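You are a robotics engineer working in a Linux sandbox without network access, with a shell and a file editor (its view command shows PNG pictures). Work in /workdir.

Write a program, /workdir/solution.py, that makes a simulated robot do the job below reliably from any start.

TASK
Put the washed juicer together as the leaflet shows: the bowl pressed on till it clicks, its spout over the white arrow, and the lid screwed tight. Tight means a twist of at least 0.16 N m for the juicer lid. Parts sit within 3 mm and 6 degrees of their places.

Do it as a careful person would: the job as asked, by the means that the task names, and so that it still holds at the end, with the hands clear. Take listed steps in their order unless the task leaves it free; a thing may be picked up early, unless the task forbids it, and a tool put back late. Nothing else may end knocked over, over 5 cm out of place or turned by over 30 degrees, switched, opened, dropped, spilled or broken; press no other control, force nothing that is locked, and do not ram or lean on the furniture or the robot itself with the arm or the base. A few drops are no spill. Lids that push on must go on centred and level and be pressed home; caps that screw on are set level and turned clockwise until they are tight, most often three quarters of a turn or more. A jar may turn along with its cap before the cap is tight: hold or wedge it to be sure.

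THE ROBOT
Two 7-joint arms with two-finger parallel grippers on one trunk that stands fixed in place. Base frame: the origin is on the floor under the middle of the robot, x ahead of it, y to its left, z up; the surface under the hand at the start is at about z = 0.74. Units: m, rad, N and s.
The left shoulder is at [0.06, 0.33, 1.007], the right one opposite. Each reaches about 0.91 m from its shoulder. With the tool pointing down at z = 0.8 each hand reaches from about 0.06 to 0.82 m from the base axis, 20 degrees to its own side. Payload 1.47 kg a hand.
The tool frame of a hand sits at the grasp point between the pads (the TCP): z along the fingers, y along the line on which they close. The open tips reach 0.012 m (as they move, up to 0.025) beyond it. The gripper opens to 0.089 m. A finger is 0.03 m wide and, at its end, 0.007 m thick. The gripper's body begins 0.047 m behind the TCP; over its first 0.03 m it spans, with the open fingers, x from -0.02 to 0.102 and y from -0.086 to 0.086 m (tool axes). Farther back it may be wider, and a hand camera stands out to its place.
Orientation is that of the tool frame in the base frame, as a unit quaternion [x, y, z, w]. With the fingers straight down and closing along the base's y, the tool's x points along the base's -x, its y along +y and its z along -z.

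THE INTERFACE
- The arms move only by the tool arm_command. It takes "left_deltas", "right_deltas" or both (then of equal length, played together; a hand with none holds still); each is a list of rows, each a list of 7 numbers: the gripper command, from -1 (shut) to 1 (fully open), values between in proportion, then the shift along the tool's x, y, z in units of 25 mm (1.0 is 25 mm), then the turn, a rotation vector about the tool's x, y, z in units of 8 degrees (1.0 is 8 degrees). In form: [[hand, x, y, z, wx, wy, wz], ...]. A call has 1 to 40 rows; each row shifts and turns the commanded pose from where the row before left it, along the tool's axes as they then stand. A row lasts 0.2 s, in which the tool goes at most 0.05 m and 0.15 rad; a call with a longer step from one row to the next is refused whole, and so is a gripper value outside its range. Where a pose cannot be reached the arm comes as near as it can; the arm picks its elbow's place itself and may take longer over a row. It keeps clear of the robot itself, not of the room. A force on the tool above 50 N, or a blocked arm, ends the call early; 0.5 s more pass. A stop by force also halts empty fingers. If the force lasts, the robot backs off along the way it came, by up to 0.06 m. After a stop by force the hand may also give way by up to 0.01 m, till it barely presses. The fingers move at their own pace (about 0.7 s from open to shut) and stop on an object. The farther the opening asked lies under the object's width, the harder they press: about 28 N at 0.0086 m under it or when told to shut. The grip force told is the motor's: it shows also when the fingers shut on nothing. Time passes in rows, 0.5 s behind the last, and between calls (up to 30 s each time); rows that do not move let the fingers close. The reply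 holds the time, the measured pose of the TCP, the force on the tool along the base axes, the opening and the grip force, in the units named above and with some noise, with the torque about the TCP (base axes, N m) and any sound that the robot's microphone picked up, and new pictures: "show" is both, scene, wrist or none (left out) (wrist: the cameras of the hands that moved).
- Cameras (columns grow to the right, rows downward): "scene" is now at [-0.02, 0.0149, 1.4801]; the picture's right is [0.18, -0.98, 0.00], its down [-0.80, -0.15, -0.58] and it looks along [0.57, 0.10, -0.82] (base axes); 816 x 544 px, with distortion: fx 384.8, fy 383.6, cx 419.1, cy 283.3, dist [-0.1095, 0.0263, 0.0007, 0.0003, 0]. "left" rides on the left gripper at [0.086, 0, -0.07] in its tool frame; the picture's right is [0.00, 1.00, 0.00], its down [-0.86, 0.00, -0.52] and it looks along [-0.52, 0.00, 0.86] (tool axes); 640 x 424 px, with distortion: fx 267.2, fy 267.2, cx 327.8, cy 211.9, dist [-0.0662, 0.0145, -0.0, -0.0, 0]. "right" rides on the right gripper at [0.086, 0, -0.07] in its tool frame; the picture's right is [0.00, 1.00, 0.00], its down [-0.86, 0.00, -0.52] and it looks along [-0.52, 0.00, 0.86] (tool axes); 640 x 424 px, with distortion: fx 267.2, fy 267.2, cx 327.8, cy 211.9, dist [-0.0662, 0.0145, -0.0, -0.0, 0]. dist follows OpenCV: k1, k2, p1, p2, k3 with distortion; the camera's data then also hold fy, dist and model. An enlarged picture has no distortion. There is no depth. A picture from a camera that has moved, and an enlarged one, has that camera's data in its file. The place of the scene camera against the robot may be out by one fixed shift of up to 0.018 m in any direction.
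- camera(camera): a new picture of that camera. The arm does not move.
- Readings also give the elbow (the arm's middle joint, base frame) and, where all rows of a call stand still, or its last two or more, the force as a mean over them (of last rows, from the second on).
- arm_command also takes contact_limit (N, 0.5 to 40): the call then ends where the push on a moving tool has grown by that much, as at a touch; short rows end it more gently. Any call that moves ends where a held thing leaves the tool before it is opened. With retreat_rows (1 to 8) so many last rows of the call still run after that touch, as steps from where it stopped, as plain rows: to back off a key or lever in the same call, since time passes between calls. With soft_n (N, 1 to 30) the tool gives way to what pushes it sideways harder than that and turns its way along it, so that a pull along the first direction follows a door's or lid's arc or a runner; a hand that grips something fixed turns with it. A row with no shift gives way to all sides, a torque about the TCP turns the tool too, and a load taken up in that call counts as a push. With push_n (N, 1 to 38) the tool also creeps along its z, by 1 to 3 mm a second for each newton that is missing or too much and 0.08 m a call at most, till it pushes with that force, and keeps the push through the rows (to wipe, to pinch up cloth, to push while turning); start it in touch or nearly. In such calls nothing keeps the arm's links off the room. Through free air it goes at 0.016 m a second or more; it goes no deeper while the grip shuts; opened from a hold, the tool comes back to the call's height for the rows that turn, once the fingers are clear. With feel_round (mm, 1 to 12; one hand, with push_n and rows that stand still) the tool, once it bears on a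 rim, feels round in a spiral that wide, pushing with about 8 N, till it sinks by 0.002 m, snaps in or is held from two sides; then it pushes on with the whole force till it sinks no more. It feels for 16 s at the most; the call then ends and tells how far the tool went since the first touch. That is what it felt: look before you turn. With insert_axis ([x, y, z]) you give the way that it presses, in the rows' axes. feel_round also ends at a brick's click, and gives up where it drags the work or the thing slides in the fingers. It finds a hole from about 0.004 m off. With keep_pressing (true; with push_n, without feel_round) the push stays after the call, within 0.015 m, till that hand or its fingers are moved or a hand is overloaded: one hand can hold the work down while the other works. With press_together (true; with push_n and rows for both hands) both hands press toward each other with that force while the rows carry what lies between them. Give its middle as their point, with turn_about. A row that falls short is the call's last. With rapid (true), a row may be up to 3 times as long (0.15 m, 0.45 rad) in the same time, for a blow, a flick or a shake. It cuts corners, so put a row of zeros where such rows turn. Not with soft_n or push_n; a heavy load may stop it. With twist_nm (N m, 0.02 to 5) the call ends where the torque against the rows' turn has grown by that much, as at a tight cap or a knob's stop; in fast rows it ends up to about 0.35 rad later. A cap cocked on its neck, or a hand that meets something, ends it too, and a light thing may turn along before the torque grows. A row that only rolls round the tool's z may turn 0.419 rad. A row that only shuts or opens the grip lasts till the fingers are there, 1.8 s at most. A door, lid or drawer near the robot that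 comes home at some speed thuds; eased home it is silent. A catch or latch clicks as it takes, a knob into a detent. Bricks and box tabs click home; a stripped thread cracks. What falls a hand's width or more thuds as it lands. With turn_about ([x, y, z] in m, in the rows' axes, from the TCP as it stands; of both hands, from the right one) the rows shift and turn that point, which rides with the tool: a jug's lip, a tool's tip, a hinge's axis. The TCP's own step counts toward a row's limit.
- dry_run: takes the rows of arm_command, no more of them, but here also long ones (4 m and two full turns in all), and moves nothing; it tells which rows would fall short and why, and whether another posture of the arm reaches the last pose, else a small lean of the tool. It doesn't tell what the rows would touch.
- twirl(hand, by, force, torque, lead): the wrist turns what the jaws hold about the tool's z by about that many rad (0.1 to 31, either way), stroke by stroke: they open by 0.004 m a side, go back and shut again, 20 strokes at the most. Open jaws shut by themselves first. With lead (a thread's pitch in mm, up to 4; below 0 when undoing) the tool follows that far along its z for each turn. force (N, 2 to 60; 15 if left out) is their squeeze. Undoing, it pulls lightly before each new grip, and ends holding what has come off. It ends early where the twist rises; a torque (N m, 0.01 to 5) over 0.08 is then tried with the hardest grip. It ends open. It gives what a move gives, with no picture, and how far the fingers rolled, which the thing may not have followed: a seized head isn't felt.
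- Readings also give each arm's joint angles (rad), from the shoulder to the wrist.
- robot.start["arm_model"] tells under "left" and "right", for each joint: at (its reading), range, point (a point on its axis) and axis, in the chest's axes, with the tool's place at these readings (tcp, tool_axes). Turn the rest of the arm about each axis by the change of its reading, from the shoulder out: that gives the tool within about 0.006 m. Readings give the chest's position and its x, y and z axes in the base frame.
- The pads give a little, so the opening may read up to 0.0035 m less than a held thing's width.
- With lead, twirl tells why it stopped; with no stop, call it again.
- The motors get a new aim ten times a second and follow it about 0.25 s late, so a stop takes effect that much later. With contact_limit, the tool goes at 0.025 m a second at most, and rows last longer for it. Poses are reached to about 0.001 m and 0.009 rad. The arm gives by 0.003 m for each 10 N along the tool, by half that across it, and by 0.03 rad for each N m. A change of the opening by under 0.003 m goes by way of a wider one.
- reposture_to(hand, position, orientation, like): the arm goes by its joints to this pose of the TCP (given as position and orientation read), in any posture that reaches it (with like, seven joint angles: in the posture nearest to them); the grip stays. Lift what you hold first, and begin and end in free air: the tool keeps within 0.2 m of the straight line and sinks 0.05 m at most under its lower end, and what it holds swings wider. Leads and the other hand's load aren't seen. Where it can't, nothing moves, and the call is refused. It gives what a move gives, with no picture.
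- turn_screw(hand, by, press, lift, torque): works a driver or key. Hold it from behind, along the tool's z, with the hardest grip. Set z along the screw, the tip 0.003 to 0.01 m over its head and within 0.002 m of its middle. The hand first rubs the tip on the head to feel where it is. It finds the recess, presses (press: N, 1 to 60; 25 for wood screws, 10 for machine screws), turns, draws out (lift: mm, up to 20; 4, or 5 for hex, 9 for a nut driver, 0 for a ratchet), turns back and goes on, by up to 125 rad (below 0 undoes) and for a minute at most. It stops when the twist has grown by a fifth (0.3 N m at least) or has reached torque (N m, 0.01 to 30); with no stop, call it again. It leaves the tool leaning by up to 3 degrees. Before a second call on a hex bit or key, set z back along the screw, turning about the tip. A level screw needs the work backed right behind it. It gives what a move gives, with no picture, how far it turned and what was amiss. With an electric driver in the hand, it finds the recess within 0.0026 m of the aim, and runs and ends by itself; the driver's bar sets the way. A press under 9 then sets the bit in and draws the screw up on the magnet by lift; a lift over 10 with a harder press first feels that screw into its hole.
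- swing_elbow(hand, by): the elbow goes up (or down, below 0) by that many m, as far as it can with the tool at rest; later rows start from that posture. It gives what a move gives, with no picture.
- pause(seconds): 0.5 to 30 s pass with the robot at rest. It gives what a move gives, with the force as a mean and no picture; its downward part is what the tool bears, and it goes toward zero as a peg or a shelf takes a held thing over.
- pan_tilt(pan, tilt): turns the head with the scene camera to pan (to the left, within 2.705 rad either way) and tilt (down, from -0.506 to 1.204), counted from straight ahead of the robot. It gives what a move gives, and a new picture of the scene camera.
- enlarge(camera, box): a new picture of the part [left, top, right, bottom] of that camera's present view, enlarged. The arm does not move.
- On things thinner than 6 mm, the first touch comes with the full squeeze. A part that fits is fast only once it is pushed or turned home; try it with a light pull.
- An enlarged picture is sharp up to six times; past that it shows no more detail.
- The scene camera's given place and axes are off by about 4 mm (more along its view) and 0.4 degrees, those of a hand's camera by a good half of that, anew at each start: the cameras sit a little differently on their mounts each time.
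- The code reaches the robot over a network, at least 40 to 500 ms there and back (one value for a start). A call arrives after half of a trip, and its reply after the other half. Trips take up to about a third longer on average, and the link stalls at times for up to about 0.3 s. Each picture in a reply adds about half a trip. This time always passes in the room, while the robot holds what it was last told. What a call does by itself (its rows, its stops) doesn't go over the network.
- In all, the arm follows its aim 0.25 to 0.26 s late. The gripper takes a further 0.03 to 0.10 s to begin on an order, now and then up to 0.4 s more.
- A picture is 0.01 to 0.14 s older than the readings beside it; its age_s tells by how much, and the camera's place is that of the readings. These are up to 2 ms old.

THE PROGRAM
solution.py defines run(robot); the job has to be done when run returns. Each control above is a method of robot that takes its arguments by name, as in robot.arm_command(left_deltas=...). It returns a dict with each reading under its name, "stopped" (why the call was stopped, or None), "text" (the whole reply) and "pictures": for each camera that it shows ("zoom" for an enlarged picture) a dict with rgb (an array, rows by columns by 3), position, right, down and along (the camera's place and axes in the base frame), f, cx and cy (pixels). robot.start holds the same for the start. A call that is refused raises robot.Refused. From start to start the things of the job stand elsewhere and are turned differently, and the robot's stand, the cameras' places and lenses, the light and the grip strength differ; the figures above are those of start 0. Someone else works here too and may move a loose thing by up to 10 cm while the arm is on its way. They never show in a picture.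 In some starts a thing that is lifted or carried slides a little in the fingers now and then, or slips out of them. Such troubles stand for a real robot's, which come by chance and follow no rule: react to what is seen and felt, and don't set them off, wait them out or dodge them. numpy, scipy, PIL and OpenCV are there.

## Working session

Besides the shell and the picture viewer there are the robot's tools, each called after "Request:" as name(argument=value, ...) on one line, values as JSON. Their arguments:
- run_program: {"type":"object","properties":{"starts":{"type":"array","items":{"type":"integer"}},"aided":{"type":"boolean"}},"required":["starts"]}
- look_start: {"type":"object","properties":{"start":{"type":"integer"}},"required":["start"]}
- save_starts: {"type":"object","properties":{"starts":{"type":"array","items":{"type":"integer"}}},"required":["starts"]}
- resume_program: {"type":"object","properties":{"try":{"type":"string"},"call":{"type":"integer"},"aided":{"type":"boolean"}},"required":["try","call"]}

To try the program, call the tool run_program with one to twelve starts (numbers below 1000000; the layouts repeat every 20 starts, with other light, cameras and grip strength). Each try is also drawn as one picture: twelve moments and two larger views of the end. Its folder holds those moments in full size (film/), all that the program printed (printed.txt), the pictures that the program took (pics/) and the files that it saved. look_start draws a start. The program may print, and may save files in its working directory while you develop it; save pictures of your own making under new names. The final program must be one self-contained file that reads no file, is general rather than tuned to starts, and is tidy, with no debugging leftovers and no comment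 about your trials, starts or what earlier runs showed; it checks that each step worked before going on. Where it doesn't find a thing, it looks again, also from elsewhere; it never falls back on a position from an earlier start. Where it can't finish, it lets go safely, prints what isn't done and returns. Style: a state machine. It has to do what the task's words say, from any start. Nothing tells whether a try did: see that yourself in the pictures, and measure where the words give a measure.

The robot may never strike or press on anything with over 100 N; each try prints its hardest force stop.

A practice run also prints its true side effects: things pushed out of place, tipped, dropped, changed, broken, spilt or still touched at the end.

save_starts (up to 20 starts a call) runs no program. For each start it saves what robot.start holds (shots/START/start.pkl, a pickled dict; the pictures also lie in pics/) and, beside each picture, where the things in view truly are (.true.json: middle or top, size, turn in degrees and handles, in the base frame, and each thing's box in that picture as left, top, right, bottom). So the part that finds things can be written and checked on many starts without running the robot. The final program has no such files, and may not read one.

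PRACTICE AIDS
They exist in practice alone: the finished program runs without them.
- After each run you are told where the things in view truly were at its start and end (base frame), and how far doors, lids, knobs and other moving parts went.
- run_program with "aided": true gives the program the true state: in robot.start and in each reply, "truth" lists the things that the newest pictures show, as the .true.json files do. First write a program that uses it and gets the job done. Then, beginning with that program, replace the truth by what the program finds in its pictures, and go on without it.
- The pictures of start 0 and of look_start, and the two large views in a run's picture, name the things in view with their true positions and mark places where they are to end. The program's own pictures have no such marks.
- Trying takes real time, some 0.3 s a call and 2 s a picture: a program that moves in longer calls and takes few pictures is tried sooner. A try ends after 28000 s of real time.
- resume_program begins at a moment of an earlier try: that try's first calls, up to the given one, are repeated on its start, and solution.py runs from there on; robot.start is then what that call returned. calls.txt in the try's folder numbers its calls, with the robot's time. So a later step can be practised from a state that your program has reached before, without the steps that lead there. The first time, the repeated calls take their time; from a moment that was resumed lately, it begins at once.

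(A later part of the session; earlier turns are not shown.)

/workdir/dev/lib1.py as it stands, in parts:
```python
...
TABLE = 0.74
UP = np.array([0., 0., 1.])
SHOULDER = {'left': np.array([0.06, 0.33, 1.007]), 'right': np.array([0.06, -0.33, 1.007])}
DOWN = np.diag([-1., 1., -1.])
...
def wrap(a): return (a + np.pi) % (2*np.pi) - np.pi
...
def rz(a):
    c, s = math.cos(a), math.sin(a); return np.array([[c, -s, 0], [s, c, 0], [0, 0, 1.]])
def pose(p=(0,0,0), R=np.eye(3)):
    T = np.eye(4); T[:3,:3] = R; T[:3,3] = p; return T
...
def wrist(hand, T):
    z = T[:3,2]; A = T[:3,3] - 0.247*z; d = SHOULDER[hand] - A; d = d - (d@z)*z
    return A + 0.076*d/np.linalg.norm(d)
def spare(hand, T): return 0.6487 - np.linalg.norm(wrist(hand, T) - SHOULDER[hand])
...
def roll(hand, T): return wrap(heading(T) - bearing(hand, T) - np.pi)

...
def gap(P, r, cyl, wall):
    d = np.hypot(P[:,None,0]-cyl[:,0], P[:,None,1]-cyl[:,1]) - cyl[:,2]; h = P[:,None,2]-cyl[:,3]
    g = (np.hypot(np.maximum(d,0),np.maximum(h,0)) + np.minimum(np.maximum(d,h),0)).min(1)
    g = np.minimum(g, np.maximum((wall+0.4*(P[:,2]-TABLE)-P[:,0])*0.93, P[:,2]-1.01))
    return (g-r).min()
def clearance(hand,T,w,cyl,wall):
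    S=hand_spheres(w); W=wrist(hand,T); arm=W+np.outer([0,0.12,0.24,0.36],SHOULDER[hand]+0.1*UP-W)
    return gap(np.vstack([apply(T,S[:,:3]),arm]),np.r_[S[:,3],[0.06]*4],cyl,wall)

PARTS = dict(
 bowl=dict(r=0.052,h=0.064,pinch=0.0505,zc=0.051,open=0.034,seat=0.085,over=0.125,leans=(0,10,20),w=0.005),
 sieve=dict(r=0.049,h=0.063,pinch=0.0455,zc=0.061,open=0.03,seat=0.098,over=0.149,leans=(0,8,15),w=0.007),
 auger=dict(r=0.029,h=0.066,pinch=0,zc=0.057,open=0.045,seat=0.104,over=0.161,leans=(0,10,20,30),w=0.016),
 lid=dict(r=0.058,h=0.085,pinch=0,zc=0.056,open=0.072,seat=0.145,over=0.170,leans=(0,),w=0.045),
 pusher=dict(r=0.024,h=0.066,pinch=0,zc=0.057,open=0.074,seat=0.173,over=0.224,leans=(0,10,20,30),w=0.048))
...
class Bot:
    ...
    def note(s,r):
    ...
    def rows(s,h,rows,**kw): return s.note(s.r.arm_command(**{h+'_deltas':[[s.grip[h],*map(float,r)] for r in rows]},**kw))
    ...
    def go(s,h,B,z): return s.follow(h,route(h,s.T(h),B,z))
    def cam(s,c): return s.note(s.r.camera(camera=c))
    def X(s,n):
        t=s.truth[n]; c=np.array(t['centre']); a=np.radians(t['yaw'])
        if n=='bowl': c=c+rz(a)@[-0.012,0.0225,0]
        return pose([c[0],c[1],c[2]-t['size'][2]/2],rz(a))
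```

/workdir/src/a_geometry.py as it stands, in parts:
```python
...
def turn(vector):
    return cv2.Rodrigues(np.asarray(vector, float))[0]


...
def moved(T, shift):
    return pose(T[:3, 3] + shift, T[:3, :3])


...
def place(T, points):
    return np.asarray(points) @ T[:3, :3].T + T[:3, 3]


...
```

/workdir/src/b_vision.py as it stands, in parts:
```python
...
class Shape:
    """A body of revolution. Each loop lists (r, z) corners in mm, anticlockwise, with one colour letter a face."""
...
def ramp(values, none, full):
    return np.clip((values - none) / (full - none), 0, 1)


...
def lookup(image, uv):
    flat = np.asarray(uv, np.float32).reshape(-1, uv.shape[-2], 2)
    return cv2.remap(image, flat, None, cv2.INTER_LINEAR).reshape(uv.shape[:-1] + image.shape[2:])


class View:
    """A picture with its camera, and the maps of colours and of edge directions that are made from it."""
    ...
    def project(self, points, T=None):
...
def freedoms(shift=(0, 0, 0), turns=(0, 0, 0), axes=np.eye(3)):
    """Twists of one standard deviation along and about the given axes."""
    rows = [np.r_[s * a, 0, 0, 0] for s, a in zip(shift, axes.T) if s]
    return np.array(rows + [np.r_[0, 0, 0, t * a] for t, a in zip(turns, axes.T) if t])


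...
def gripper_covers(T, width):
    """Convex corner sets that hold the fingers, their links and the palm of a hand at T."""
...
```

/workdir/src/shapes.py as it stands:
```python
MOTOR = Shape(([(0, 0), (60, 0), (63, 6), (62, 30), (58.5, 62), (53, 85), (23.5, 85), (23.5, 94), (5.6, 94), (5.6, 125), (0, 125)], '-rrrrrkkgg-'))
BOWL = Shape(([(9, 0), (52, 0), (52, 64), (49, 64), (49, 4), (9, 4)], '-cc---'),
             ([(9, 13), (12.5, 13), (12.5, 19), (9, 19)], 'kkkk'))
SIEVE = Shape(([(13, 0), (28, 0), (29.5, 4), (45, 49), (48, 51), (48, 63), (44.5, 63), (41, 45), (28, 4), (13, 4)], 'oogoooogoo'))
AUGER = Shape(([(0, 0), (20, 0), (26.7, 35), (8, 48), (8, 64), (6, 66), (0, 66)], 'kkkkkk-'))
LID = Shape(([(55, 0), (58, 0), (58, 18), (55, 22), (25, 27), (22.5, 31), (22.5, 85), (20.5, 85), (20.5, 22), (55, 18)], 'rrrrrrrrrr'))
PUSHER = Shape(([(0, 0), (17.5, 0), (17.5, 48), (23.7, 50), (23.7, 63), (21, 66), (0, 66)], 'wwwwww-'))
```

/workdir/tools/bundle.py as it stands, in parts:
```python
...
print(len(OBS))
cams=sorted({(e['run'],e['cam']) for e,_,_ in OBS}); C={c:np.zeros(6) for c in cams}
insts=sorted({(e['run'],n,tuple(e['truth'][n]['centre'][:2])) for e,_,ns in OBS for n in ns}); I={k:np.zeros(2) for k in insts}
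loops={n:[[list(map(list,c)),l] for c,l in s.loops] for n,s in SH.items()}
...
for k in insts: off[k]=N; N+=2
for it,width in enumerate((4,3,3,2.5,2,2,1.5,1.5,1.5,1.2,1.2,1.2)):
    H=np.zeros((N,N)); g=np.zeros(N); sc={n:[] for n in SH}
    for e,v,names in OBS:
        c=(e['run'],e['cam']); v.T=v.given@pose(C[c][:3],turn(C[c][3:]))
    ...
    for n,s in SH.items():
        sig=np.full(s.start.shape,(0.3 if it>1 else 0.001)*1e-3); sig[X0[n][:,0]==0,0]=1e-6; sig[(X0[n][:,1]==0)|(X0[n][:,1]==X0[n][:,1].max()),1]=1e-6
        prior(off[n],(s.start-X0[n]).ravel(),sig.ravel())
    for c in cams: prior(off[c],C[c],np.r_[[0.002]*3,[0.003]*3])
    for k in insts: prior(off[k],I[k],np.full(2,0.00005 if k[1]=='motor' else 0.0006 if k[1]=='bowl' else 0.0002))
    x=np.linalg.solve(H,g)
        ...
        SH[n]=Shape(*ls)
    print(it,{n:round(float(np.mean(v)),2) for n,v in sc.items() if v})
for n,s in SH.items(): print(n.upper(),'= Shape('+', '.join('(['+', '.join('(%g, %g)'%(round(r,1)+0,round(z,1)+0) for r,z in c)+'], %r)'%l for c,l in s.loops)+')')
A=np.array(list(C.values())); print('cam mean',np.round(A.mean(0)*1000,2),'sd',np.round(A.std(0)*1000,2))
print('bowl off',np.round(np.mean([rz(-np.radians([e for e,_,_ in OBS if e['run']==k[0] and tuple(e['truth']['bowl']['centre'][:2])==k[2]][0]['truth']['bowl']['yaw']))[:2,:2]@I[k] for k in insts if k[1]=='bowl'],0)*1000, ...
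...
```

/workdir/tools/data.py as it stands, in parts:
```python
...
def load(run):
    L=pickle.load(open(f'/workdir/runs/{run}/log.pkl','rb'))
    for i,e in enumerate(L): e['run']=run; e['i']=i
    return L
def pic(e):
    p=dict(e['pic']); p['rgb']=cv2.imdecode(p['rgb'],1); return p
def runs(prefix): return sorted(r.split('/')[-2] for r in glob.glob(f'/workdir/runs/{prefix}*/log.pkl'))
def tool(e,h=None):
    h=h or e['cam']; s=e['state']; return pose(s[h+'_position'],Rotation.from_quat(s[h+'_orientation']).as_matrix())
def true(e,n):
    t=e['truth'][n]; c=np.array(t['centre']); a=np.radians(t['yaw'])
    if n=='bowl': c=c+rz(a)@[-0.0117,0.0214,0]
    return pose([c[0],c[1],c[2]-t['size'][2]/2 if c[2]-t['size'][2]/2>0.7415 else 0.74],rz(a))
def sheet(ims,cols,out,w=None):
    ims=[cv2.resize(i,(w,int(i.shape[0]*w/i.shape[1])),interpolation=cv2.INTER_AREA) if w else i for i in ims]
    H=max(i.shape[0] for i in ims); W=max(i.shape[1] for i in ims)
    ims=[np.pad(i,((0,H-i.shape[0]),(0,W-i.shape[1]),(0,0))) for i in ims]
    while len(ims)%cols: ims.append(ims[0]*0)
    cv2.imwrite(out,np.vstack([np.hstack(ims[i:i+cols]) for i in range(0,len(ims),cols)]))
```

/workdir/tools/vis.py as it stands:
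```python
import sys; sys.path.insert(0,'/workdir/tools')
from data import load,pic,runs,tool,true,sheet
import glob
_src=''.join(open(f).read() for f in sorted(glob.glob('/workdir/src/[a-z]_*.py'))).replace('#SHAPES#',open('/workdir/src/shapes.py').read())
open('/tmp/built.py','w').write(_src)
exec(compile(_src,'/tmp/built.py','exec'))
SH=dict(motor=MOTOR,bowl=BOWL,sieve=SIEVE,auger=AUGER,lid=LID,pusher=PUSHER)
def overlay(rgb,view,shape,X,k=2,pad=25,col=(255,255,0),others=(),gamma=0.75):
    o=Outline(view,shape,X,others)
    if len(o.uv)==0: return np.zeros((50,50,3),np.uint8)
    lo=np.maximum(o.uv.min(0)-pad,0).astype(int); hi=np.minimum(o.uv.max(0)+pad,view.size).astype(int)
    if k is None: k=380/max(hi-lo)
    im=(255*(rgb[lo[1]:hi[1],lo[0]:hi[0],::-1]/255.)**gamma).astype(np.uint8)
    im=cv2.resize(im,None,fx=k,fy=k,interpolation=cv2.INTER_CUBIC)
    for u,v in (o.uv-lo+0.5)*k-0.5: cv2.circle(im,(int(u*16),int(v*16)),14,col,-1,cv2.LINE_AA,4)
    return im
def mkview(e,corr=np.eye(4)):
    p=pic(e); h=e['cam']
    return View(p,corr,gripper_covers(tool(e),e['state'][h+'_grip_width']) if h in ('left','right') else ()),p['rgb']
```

```bash
cd /workdir; cat > dev/e10.py <<'E'
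def run(robot):
    b=Bot(robot); b.held=None; LOG=[]
    def keep(r,tag,name,h):
        for c,p in r['pictures'].items():
            q=dict(p); q['rgb']=cv2.imencode('.png',p['rgb'])[1]
            LOG.append(dict(tag=tag,name=name,cam=h,pic=q,truth={k:v for k,v in b.truth.items()},seen=[t['name'] for t in r.get('truth') or []],state={k:v for k,v in b.last.items() if k not in ('pictures','truth','arm_model')}))
    def park(h):
        s=1 if h=='left' else -1
        T=pose([0.36,s*0.62,1.06],rz(s*0.77+np.pi)@DOWN)
        if b.last['time']>6: b.go(h,T,1.06)
        b.note(robot.reposture_to(hand=h,position=T[:3,3].tolist(),orientation=Rotation.from_matrix(T[:3,:3]).as_quat().tolist(),like=[-0.78,-0.2,0,2,0,1.36,0]))
    p=robot.start['pictures']['left']; CAM=np.linalg.inv(b.T('left'))@pose(p['position'],np.array([p['right'],p['down'],p['along']]).T); print(np.round(CAM,4))
    park('left'); park('right'); b.cam('scene'); M=b.X('motor')
    DIM=dict(motor=dict(r=0.063,h=0.125),**PARTS)
    cyl=np.array([[*b.X(n)[:2,3],Q['r'],TABLE+Q['h']] for n,Q in DIM.items()]+[[0.55,0.4,0.1,0.79],[0.6,0.7,0.25,0.87]])
    try:
      for h,names in (('left',('motor','bowl','lid','auger')),('right',('motor','sieve','pusher','auger'))):
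        for n in names:
            Q=DIM[n]; c=b.X(n)[:3,3]+Q['h']/2*UP
            for el,dist in ((88,0.2),(62,0.2),(38,0.22),(16,0.27)):
                C=[]
                for az in np.radians(np.arange(0,360,15)):
                    e=np.radians(el); d=np.array([math.cos(az)*math.cos(e),math.sin(az)*math.cos(e),math.sin(e)]); y=np.array([-math.sin(az),math.cos(az),0])
                    Rc=np.array([-y,np.cross(-d,-y),-d]).T; T=pose(c+dist*d,Rc)@np.linalg.inv(CAM)
                    if spare(h,T)<0.02 or abs(roll(h,T))>2.6 or clearance(h,T,0.089,cyl,M[0,3]+0.2)<0.015 or np.linalg.norm(wrist(h,T)-SHOULDER[h])<0.33 or T[0,3]<0.25: continue
                    ray=c+np.outer(np.linspace(0.06,dist,10),d); o=np.array([k for k,m in zip(cyl,DIM) if m!=n])
                    C.append((min(gap(ray,0,o,2),0.06)-0.002*abs(roll(h,T)),az,T))
                if not C: continue
                C.sort(key=lambda x:-x[0]); picks=[C[0]]+[k for k in C if abs(wrap(k[1]-C[0][1]))>2.2 and k[0]>0.03][:1]
                for _,az,T in picks:
                    r=b.go(h,T,min(1.0,T[2,3]+0.07) if T[2,3]<0.93 else 0.95)
                    if r['stopped']: return
                    b.rows(h,[[0]*6]); k=267*math.hypot(Q['r'],Q['h']/2)*1.1/dist
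                    keep(b.note(robot.enlarge(camera=h,box=[int(328-1.5*k),int(212-k),int(328+1.5*k),int(212+k)])),el,n,h)
            park(h)
    finally:
        pickle.dump(LOG,open('log.pkl','wb')); print(len(LOG))
E
cat dev/lib1.py dev/e10.py > solution.py
```

```text
(no output)
```

Request:
run_program(starts=[7], aided=true)

```text
start 7: the program ran to its end; ended at 381 s after 166 calls; force stops 0; side effects: none; picture: runs/017_start7/film.png
truly, at the start (base frame, m): juicer sieve middle [0.625, -0.177, 0.771], turned 44.0 degrees; juicer auger middle [0.406, 0.008, 0.773], turned 43.0 degrees; juicer pusher middle [0.495, -0.214, 0.773], turned 85.0 degrees; juicer bowl middle [0.658, 0.227, 0.772], turned 81.0 degrees; juicer lid middle [0.449, 0.2, 0.782], turned -61.0 degrees; juicer motor middle [0.57, -0.025, 0.802], turned -90.0 degrees; blue bottle hood middle [0.465, 0.365, 0.762], turned 90.0 degrees
truly, at the end (base frame, m): juicer sieve middle [0.625, -0.177, 0.771], turned 44.0 degrees; juicer auger middle [0.406, 0.008, 0.773], turned 43.0 degrees; juicer pusher middle [0.495, -0.214, 0.773], turned 85.0 degrees; juicer bowl middle [0.658, 0.227, 0.772], turned 81.0 degrees; juicer lid middle [0.449, 0.2, 0.782], turned -61.0 degrees; yellow bottle collar middle [0.455, 0.455, 0.751], turned 90.0 degrees; mineral cartridge middle [0.605, -0.675, 0.785], turned 90.0 degrees; baby bottle caddy middle [0.595, 0.675, 0.76], turned -90.0 degrees; filter seal middle [0.53, -0.815, 0.76], turned 90.0 degrees; blue bottle collar middle [0.545, 0.455, 0.751], turned 90.0 degrees; sediment cartridge middle [0.655, -0.605, 0.785], turned 90.0 degrees; blue bottle hood middle [0.465, 0.365, 0.762], turned 90.0 degrees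; pink bottle hood middle [0.555, 0.365, 0.762], turned 90.0 degrees; filter seal middle [0.53, -0.89, 0.76], turned 90.0 degrees; pink bottle collar middle [0.635, 0.455, 0.751], turned 90.0 degrees; blue baby bottle middle [0.465, 0.975, 0.8], turned -130.0 degrees
[[ 1.400e-03 -8.555e-01 -5.177e-01  8.500e-02]
 [ 1.000e+00  6.000e-04  1.500e-03  8.000e-04]
 [-9.000e-04 -5.177e-01  8.555e-01 -6.900e-02]
 [ 0.000e+00  0.000e+00  0.000e+00  1.000e+00]]
49
```

```bash
cd /workdir/tools; cat > bundle2.py <<'E'
from vis import *
import pickle,sys
OBS=[]
for e in load('017_start7'):
    p=pic(e); v=View(p,covers=[c for c in gripper_covers(tool(e),0.089)[:2]]); OBS.append((e,v,[e['name']],p['rgb']))
src=open('bundle.py').read()
src=src[src.index('cams=sorted'):src.index("A=np.array(list(C")].replace('for e,_,_ in OBS','for e,_,_,_ in OBS').replace('for e,_,ns in OBS','for e,_,ns,_ in OBS').replace('for e,v,names in OBS','for e,v,names,_ in OBS')
src=src.replace('(4,3,3,2.5,2,2,1.5,1.5,1.5,1.2,1.2,1.2)','(8,6,5,4,3,3,2.5,2.5,2,2,1.5,1.5,1.5,1.2,1.2)').replace('0.3 if it>1','0.5 if it>3').replace("0.0002))","0.0003))").replace("print(it,","it%7 or print(it,")
exec(src)
print({c:np.round(v*1000,2) for c,v in C.items()},{k[1]:np.round(v*1000,2) for k,v in I.items()})
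ims={}
for e,v,(n,),rgb in OBS:
    k=(e['run'],n,tuple(e['truth'][n]['centre'][:2])); im=overlay(rgb,v,SH[n],moved(true(e,n),[*I[k],0]),k=1.5,pad=10,gamma=0.6)
    ims.setdefault(n,{}).setdefault(e['tag'],im)
sheet([ims[n][t] for n in ('motor','bowl','lid') for t in (88,38,16) if t in ims[n]],3,'/tmp/a.png',620)
sheet([ims[n][t] for n in ('sieve','auger','pusher') for t in (88,38,16) if t in ims[n]],3,'/tmp/b.png',560)
E
python bundle2.py
```

```text
0 {'motor': 0.28, 'bowl': 0.19, 'sieve': 0.28, 'auger': 0.18, 'lid': 0.25, 'pusher': 0.17}
7 {'motor': 0.47, 'bowl': 0.37, 'sieve': 0.59, 'auger': 0.27, 'lid': 0.51, 'pusher': 0.49}
14 {'motor': 0.48, 'bowl': 0.39, 'sieve': 0.61, 'auger': 0.3, 'lid': 0.58, 'pusher': 0.52}
MOTOR = Shape(([(0, 0), (61.5, 0), (62.7, 6.1), (61.5, 30), (58.3, 62.1), (52.5, 84.6), (24, 84.7), (22.4, 92.8), (6.1, 93.9), (5.6, 125), (0, 125)], '-rrrrrkkgg-'))
BOWL = Shape(([(9, 0), (52.8, 0), (53.2, 64), (50.3, 64), (49, 4), (9, 4)], '-cc---'), ([(9.2, 12.8), (12.8, 12.7), (12.8, 18.6), (9, 18.8)], 'kkkk'))
SIEVE = Shape(([(14.2, 0), (29.9, 0), (30.9, 3.7), (45.7, 48.7), (49.1, 49.8), (49.1, 63), (45.6, 63), (41.1, 45.7), (28.3, 3.7), (13.6, 3.4)], 'oogoooogoo'))
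AUGER = Shape(([(0, 0), (20.2, 0), (27, 34), (7.9, 47.1), (7.9, 64), (6.1, 66), (0, 66)], 'kkkkkk-'))
LID = Shape(([(55, 0), (57.9, 0), (57.7, 18), (57.7, 23.4), (25.1, 27.4), (22.3, 30.1), (22.6, 85), (20.5, 85), (20.1, 21.9), (55, 18)], 'rrrrrrrrrr'))
PUSHER = Shape(([(0, 0), (17.7, 0), (17.9, 48.2), (24, 49.7), (24.1, 62.8), (21.1, 66), (0, 66)], 'wwwwww-'))
{('017_start7', 'left'): array([ 0.74, -2.  , -1.4 , -1.92, -0.36,  0.22]), ('017_start7', 'right'): array([ 0.04, -0.15, -3.27, -1.78,  2.18,  2.16])} {'auger': array([0.37, 0.74]), 'bowl': array([1.04, 1.41]), 'lid': array([0.39, 0.49]), 'motor': array([ 0.02, -0.01]), 'pusher': array([ 0.15, -0.62]), 'sieve': array([-0.62, -0.01])}
```

View /tmp/a.png

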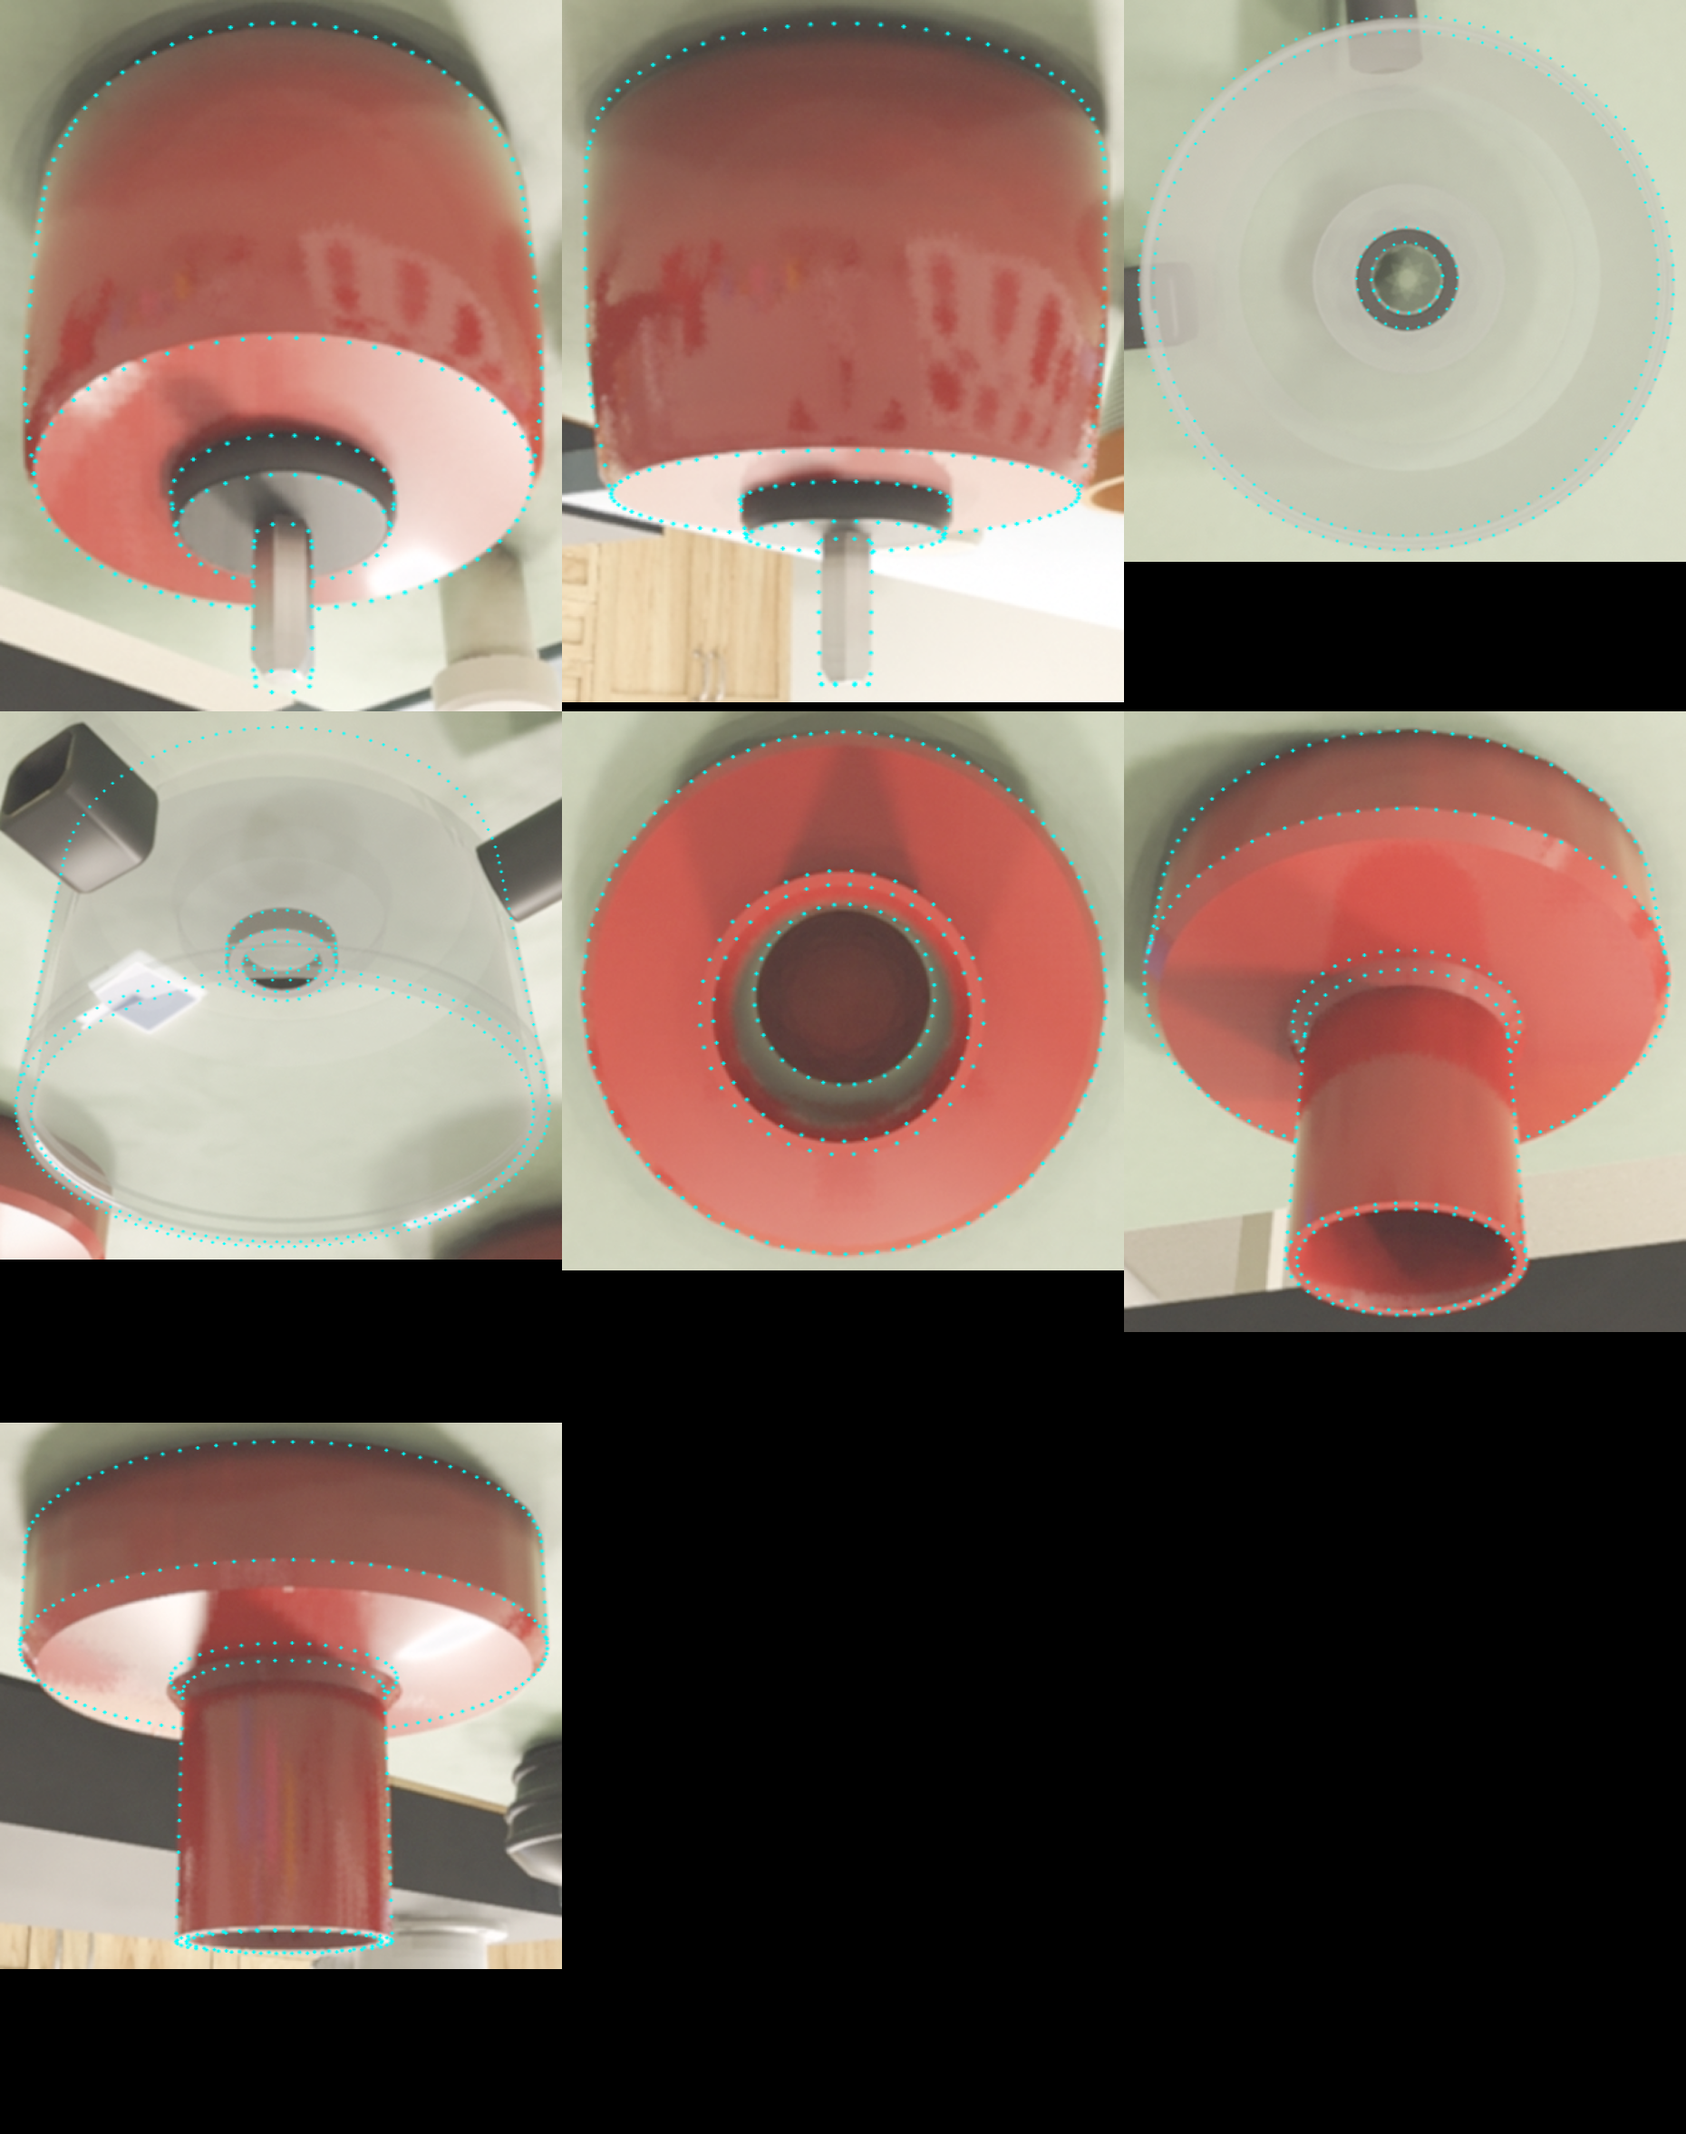

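View /tmp/b.png

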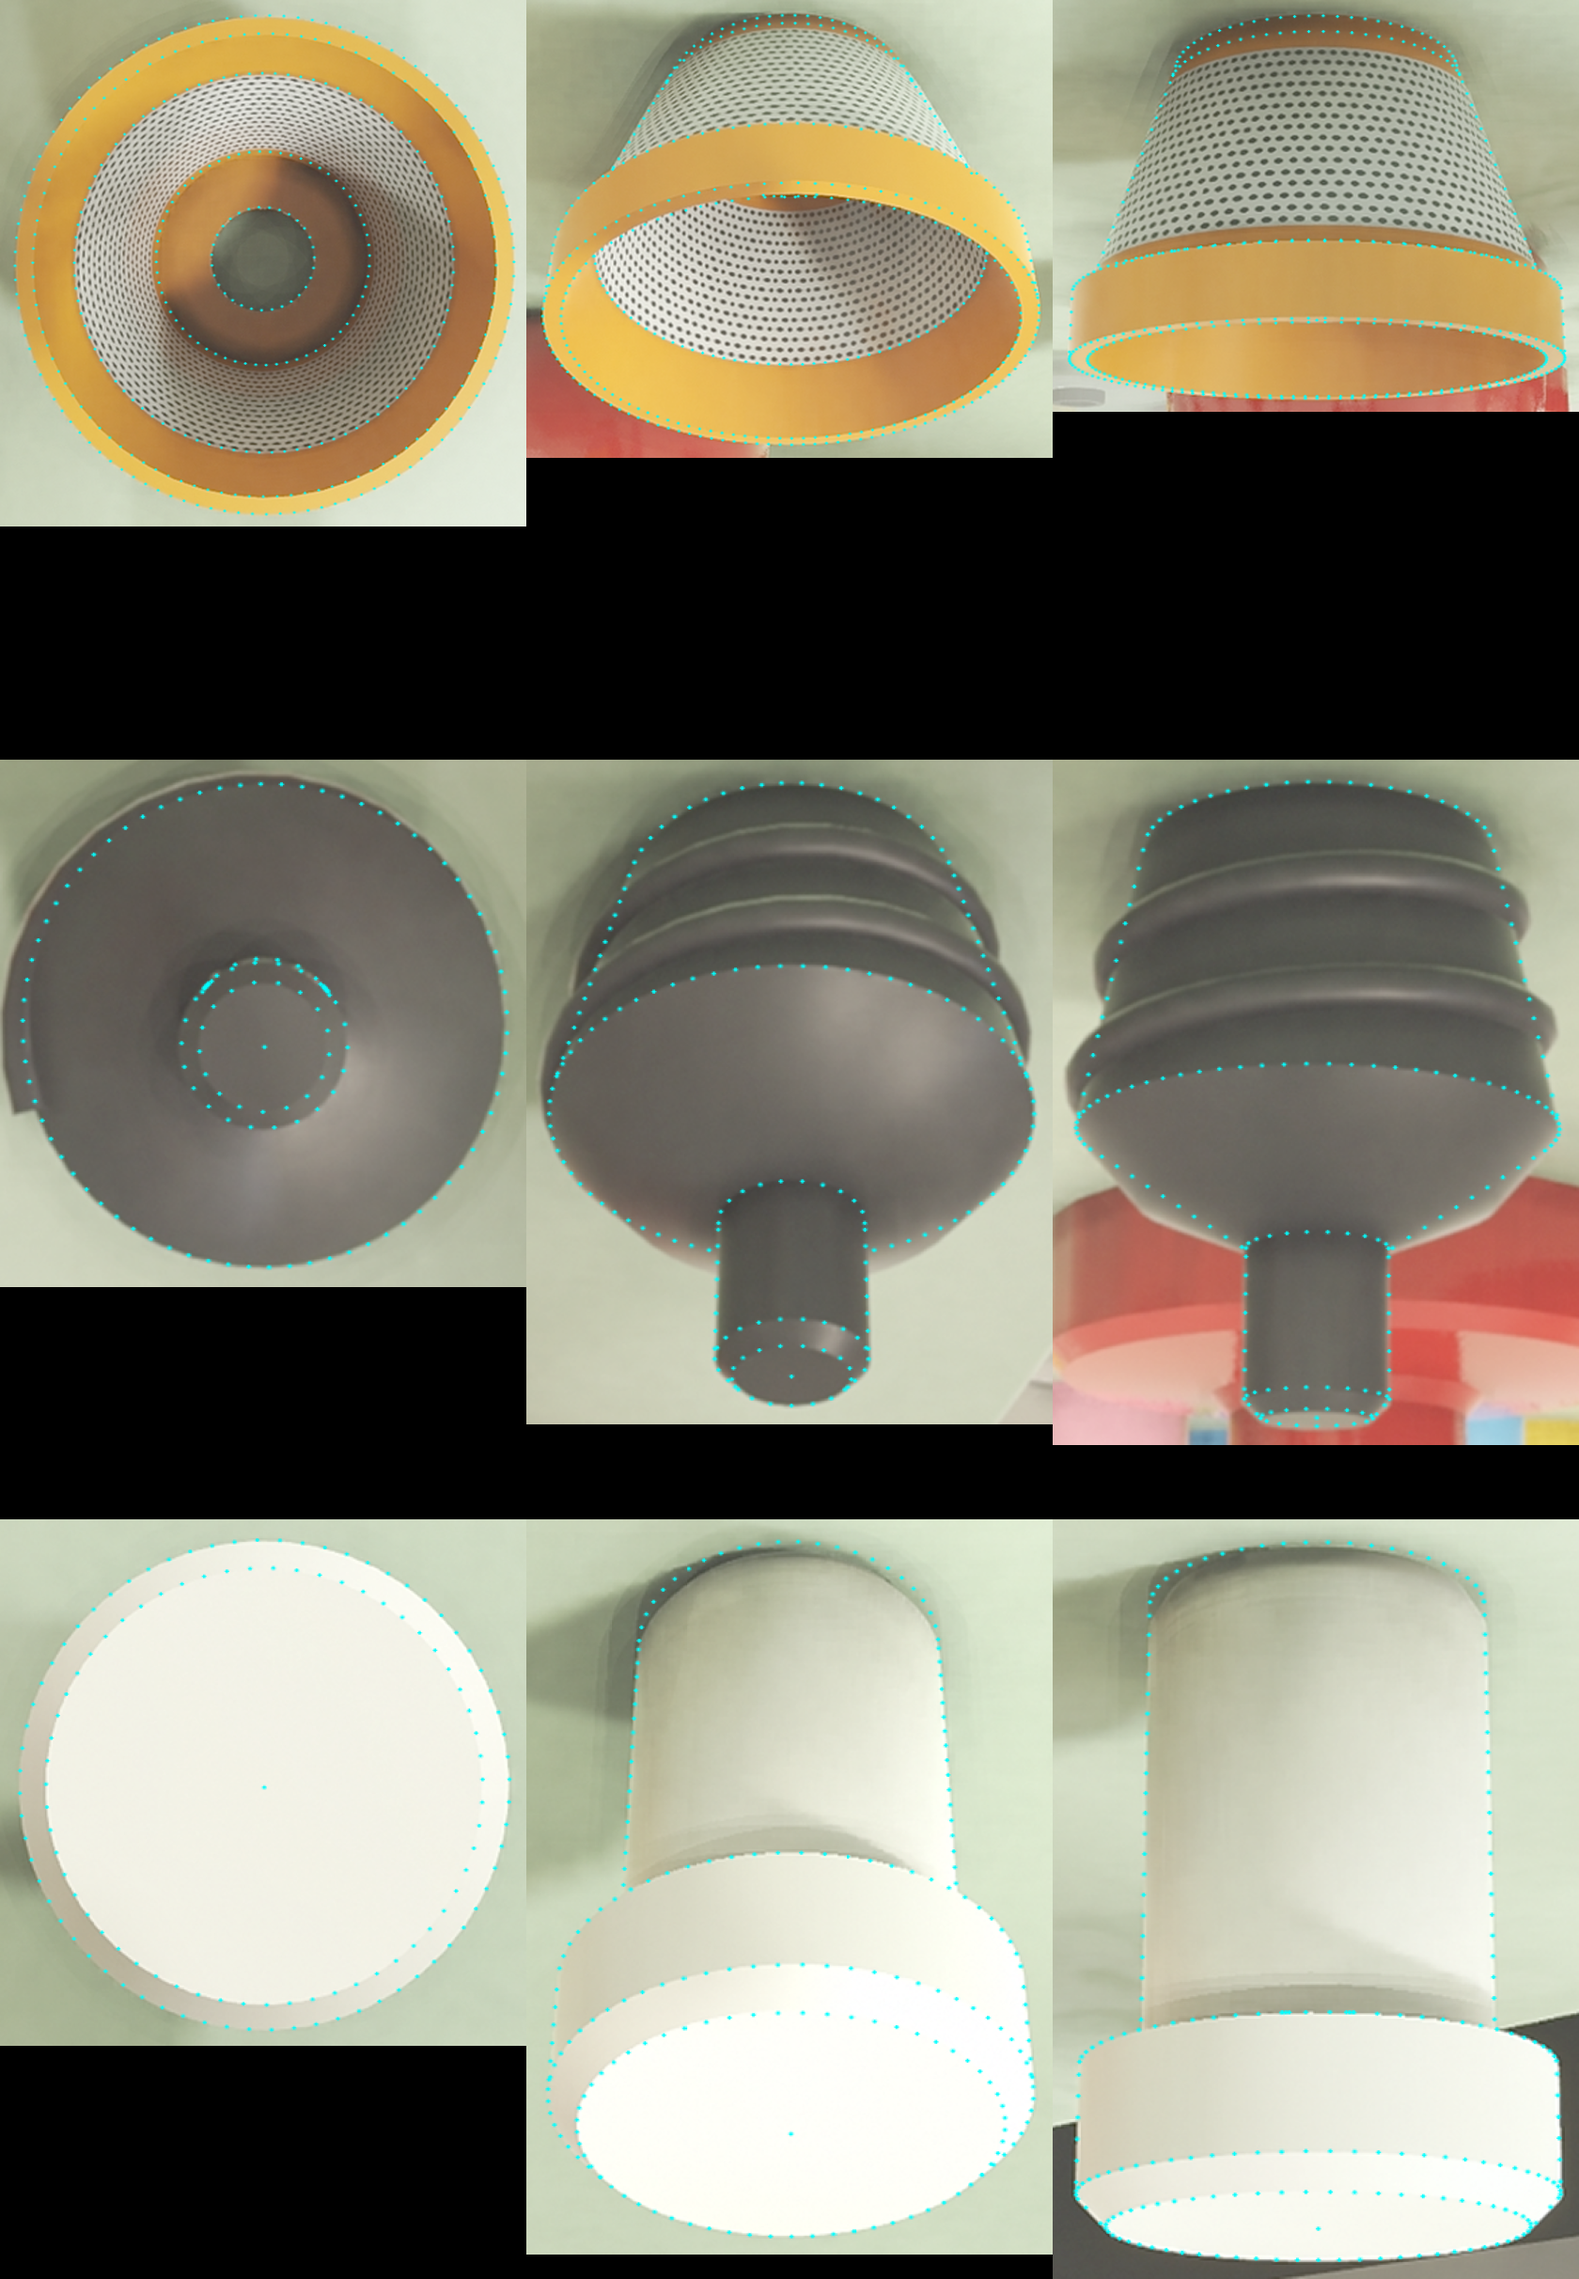

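```bash
cd /workdir; cat > src/shapes.py <<'E'
MOTOR = Shape(([(0, 0), (61, 0), (63, 5), (61.6, 30), (58.3, 62), (56, 78), (52.5, 85), (24, 85), (24, 91), (22, 93), (5.8, 93), (5.8, 124), (0, 125)], '-rrrrrrkkkgg-'))
BOWL = Shape(([(9, 0), (48, 0), (53, 5), (53.2, 64), (50.3, 64), (50, 6), (9, 4)], '--cc---'), ([(9, 13), (13, 13), (13, 19), (9, 19)], 'kkkk'))
SIEVE = Shape(([(14, 0), (30, 0), (31.5, 7.5), (44.5, 45.5), (45.5, 50), (49, 50), (49, 63), (45.6, 63), (41.1, 45.7), (29, 7.5), (28, 3.5), (14, 3.5)], 'oogooooogooo'))
AUGER = Shape(([(0, 0), (20.2, 0), (27, 34), (19, 43), (8, 47), (8, 64), (6, 66), (0, 66)], 'kkkkkkk-'))
LID = Shape(([(55, 0), (58, 0), (58, 23.5), (54, 27.5), (25.5, 30.5), (22.5, 34), (22.5, 85), (20.5, 85), (20.3, 22), (55, 18)], 'rrrrrrrrrr'))
PUSHER = Shape(([(0, 0), (16, 0), (18, 2), (18, 50), (24, 50), (24, 63), (21, 66), (0, 66)], 'wwwwwww-'))
E
cd tools; sed -i 's/(8,6,5,4,3,3,2.5,2.5,2,2,1.5,1.5,1.5,1.2,1.2)/(8,6,5,4,3,2,2,1.5,1.5,1.5,1.5,1.5,1.5,1.2,1.2)/' bundle2.py; python bundle2.py | cut -c1-260; python - <<'E'
from vis import *
L=load('017_start7'); ims=[]
for e in L:
    if e['name']=='bowl': ims.append((255*np.clip((pic(e)['rgb'][...,::-1]/255.-0.15)*1.5,0,1)).astype(np.uint8))
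sheet(ims,3,'/tmp/a.png',520)
E
```

```text
0 {'motor': 0.3, 'bowl': 0.17, 'sieve': 0.29, 'auger': 0.18, 'lid': 0.25, 'pusher': 0.16}
7 {'motor': 0.5, 'bowl': 0.4, 'sieve': 0.63, 'auger': 0.28, 'lid': 0.59, 'pusher': 0.53}
14 {'motor': 0.5, 'bowl': 0.41, 'sieve': 0.65, 'auger': 0.32, 'lid': 0.63, 'pusher': 0.55}
MOTOR = Shape(([(0, 0), (62.1, 0), (63, 5.1), (61.8, 30), (58.3, 62), (55.8, 78.1), (52.7, 84.6), (24.1, 84.6), (23.7, 90.7), (22.2, 92.8), (6.1, 93), (5.7, 123.9), (0, 125)], '-rrrrrrkkkgg-'))
BOWL = Shape(([(9, 0), (48, 0), (53, 5.9), (53.6, 64), (50.6, 64), (50, 6), (9, 4)], '--cc---'), ([(9.1, 12.7), (13.1, 12.6), (12.9, 18.4), (9.1, 18.6)], 'kkkk'))
SIEVE = Shape(([(14.6, 0), (30.6, 0), (32.7, 7.2), (44.9, 45.7), (45.5, 50), (49.4, 49.7), (49.4, 63), (45.8, 63), (41.3, 45.8), (29.1, 7.5), (28.4, 3.3), (13.8, 3)], 'oogooooogooo'))
AUGER = Shape(([(0, 0), (20.4, 0), (27.2, 33.8), (19.2, 42.9), (7.9, 46.8), (8, 64), (6.2, 66), (0, 66)], 'kkkkkkk-'))
LID = Shape(([(55, 0), (58.3, 0), (58.1, 23.3), (54.6, 27.5), (26.2, 30.4), (22.4, 34.5), (22.8, 85), (20.6, 85), (19.8, 22), (55, 18)], 'rrrrrrrrrr'))
PUSHER = Shape(([(0, 0), (16.3, 0), (17.8, 2.3), (18, 50), (24.2, 49.7), (24.2, 62.8), (21.2, 66), (0, 66)], 'wwwwwww-'))
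{('017_start7', 'left'): array([ 0.69, -2.1 , -2.53, -1.75, -0.2 , -0.22]), ('017_start7', 'right'): array([ 0.07, -0.06, -4.3 , -0.97,  1.98,  1.88])} {'auger': array([0.38, 0.79]), 'bowl': array([1.08, 1.41]), 'lid': array([0.43, 0.52]), 'motor': array([ 0.0
```

View /tmp/a.png

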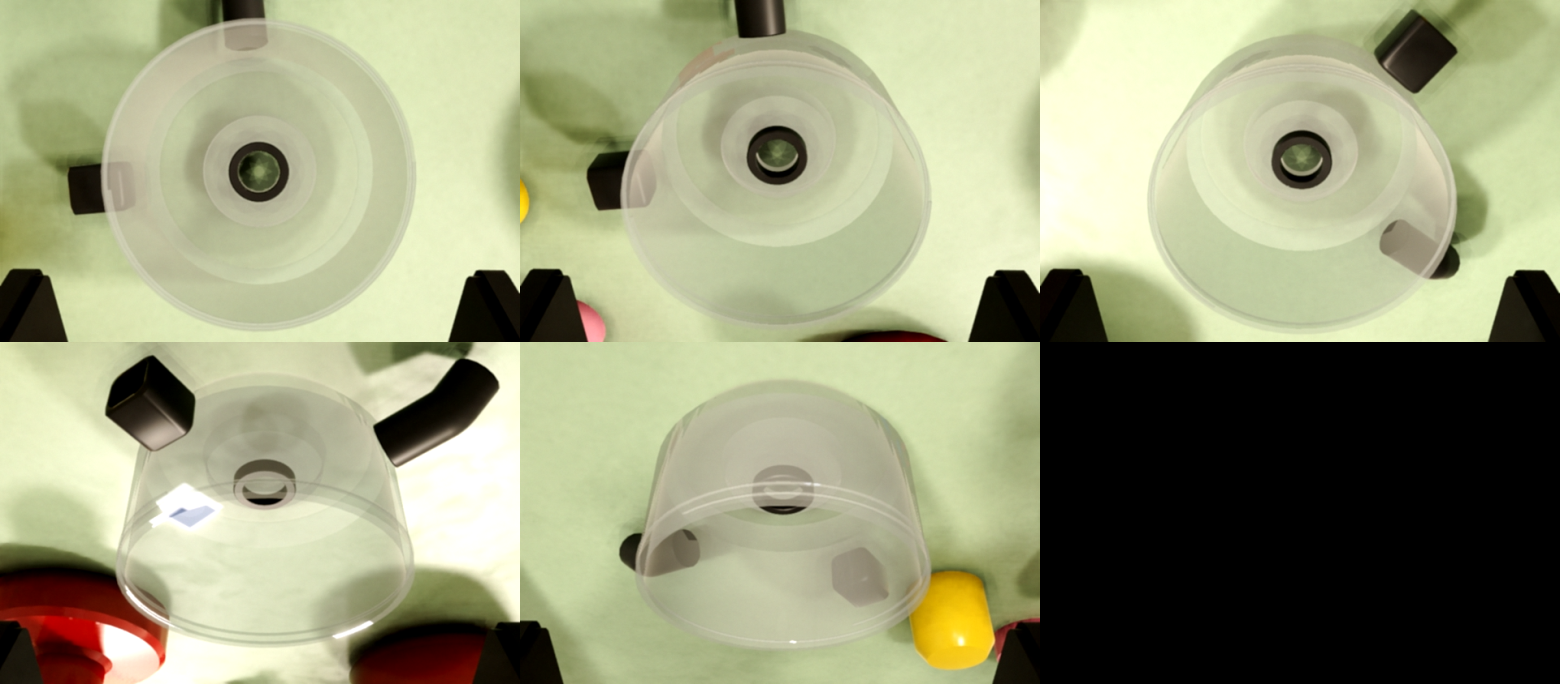

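```bash
cd /workdir; cat > src/shapes.py <<'E'
MOTOR = Shape(([(0, 0), (61.5, 0), (62.7, 5), (61.4, 30), (58, 62), (55.4, 78), (52.3, 85), (24, 85), (23.6, 91),
                (22, 93), (6, 93), (5.7, 124), (0, 125)], '-rrrrrrkkkgg-'))
BOWL = Shape(([(48, 0), (52.5, 5.5), (53, 64), (50, 64), (49.5, 13), (24, 13)], '-cc-c-'),
             ([(9, 13), (13, 13), (13, 18.5), (9, 18.5)], '-kk-'))
SIEVE = Shape(([(14, 0), (30.3, 0), (32.4, 7.3), (44.6, 45.7), (45.2, 50), (49, 50), (49, 63), (45.5, 63), (41, 45.7),
                (28.9, 7.4), (28.2, 3.2), (13.8, 3)], 'oogooooogooo'))
AUGER = Shape(([(0, 0), (20.2, 0), (27, 34), (19, 43), (8, 47), (8, 64), (6, 66), (0, 66)], 'kkkkkkk-'))
LID = Shape(([(55, 0), (57.8, 0), (57.7, 23.4), (54.2, 27.5), (26, 30.5), (22.4, 34.5), (22.5, 85), (20.5, 85),
              (20, 22), (55, 18)], 'rrrrrrrrrr'))
PUSHER = Shape(([(0, 0), (16, 0), (17.8, 2), (18, 50), (24, 50), (24, 63), (21, 66), (0, 66)], 'wwwwwww-'))
E
cd tools; sed -i 's/\[-0.0117,0.0214,0\]/[-0.0110,0.0212,0]/' data.py; python - <<'E'
from vis import *
import pickle
C=pickle.load(open('cams.pkl','rb'))
r,z=np.meshgrid(np.arange(0,110,0.25)*MM,np.arange(70,-5,-0.25)*MM); acc=[0,0,0]; cnt=[0,0,0]
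x,y=np.meshgrid(np.arange(-30,110,0.25)*MM,np.arange(30,-110,-0.25)*MM)
G=[np.dstack([0*r,-r,z]),np.dstack([r,0*r,z]),np.dstack([x,y,0*x+0.02])]
ar=0;n=0; ph,zz=np.meshgrid(np.arange(-40,40,0.25)*DEG,np.arange(85,0,-0.25)*MM); rr=np.interp(zz,[0.005,0.03,0.062,0.078],[0.0627,0.0614,0.058,0.0554]); AR=np.dstack([rr*np.sin(ph),-rr*np.cos(ph),zz])
for run in runs('016'):
    L=load(run)
    for e in L:
        if e['tag']=='arrow':
            v,rgb=mkview(e); m=fit(v,MOTOR,true(e,'motor'),freedoms((0.01,0.01,0))); ar=ar+lookup(rgb,v.project(place(m.X,AR))).astype(float); n+=1; print(np.round((m.X-true(e,'motor'))[:2,3]*1000,1),round(m.edges,2),end='; ')
        if e['name']=='bowl' and e['tag'] in('hover','entry','grasp','beside','left') or e['tag']=='calib' and 'juicer bowl' in e['seen']:
            c=C[run,e['cam']]; v,_=mkview(e,pose(c[:3],turn(c[3:])))
            for i,g in enumerate(G):
                uv=v.project(place(true(e,'bowl'),g)); w=lookup(v.open,uv); acc[i]=acc[i]+w*lookup(ramp(v.light,-0.1,-0.6),uv); cnt[i]=cnt[i]+w
ims=[cv2.applyColorMap((255*np.clip(a/c,0,1)).astype(np.uint8),cv2.COLORMAP_JET) for a,c in zip(acc,cnt)]+[(ar/n)[...,::-1].astype(np.uint8).copy()]
for im in ims:
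    im[::40,::4]=255; im[::4,::40]=255
sheet(ims,4,'/tmp/a.png')
E
```

```text
[-13.5   8.4] 0.46; [-0.7 10.3] 0.39; [-4.5 -1.5] 0.56; [ -8.2 -13.7] 0.32; [ -7.8 -10.1] 0.39; [-8.8 -7.6] 0.54; [-9.3 -7.5] 0.45; [-13.5 -15.2] 0.35; [-0.  8.] 0.51; [-2.9  8.6] 0.4; 
```

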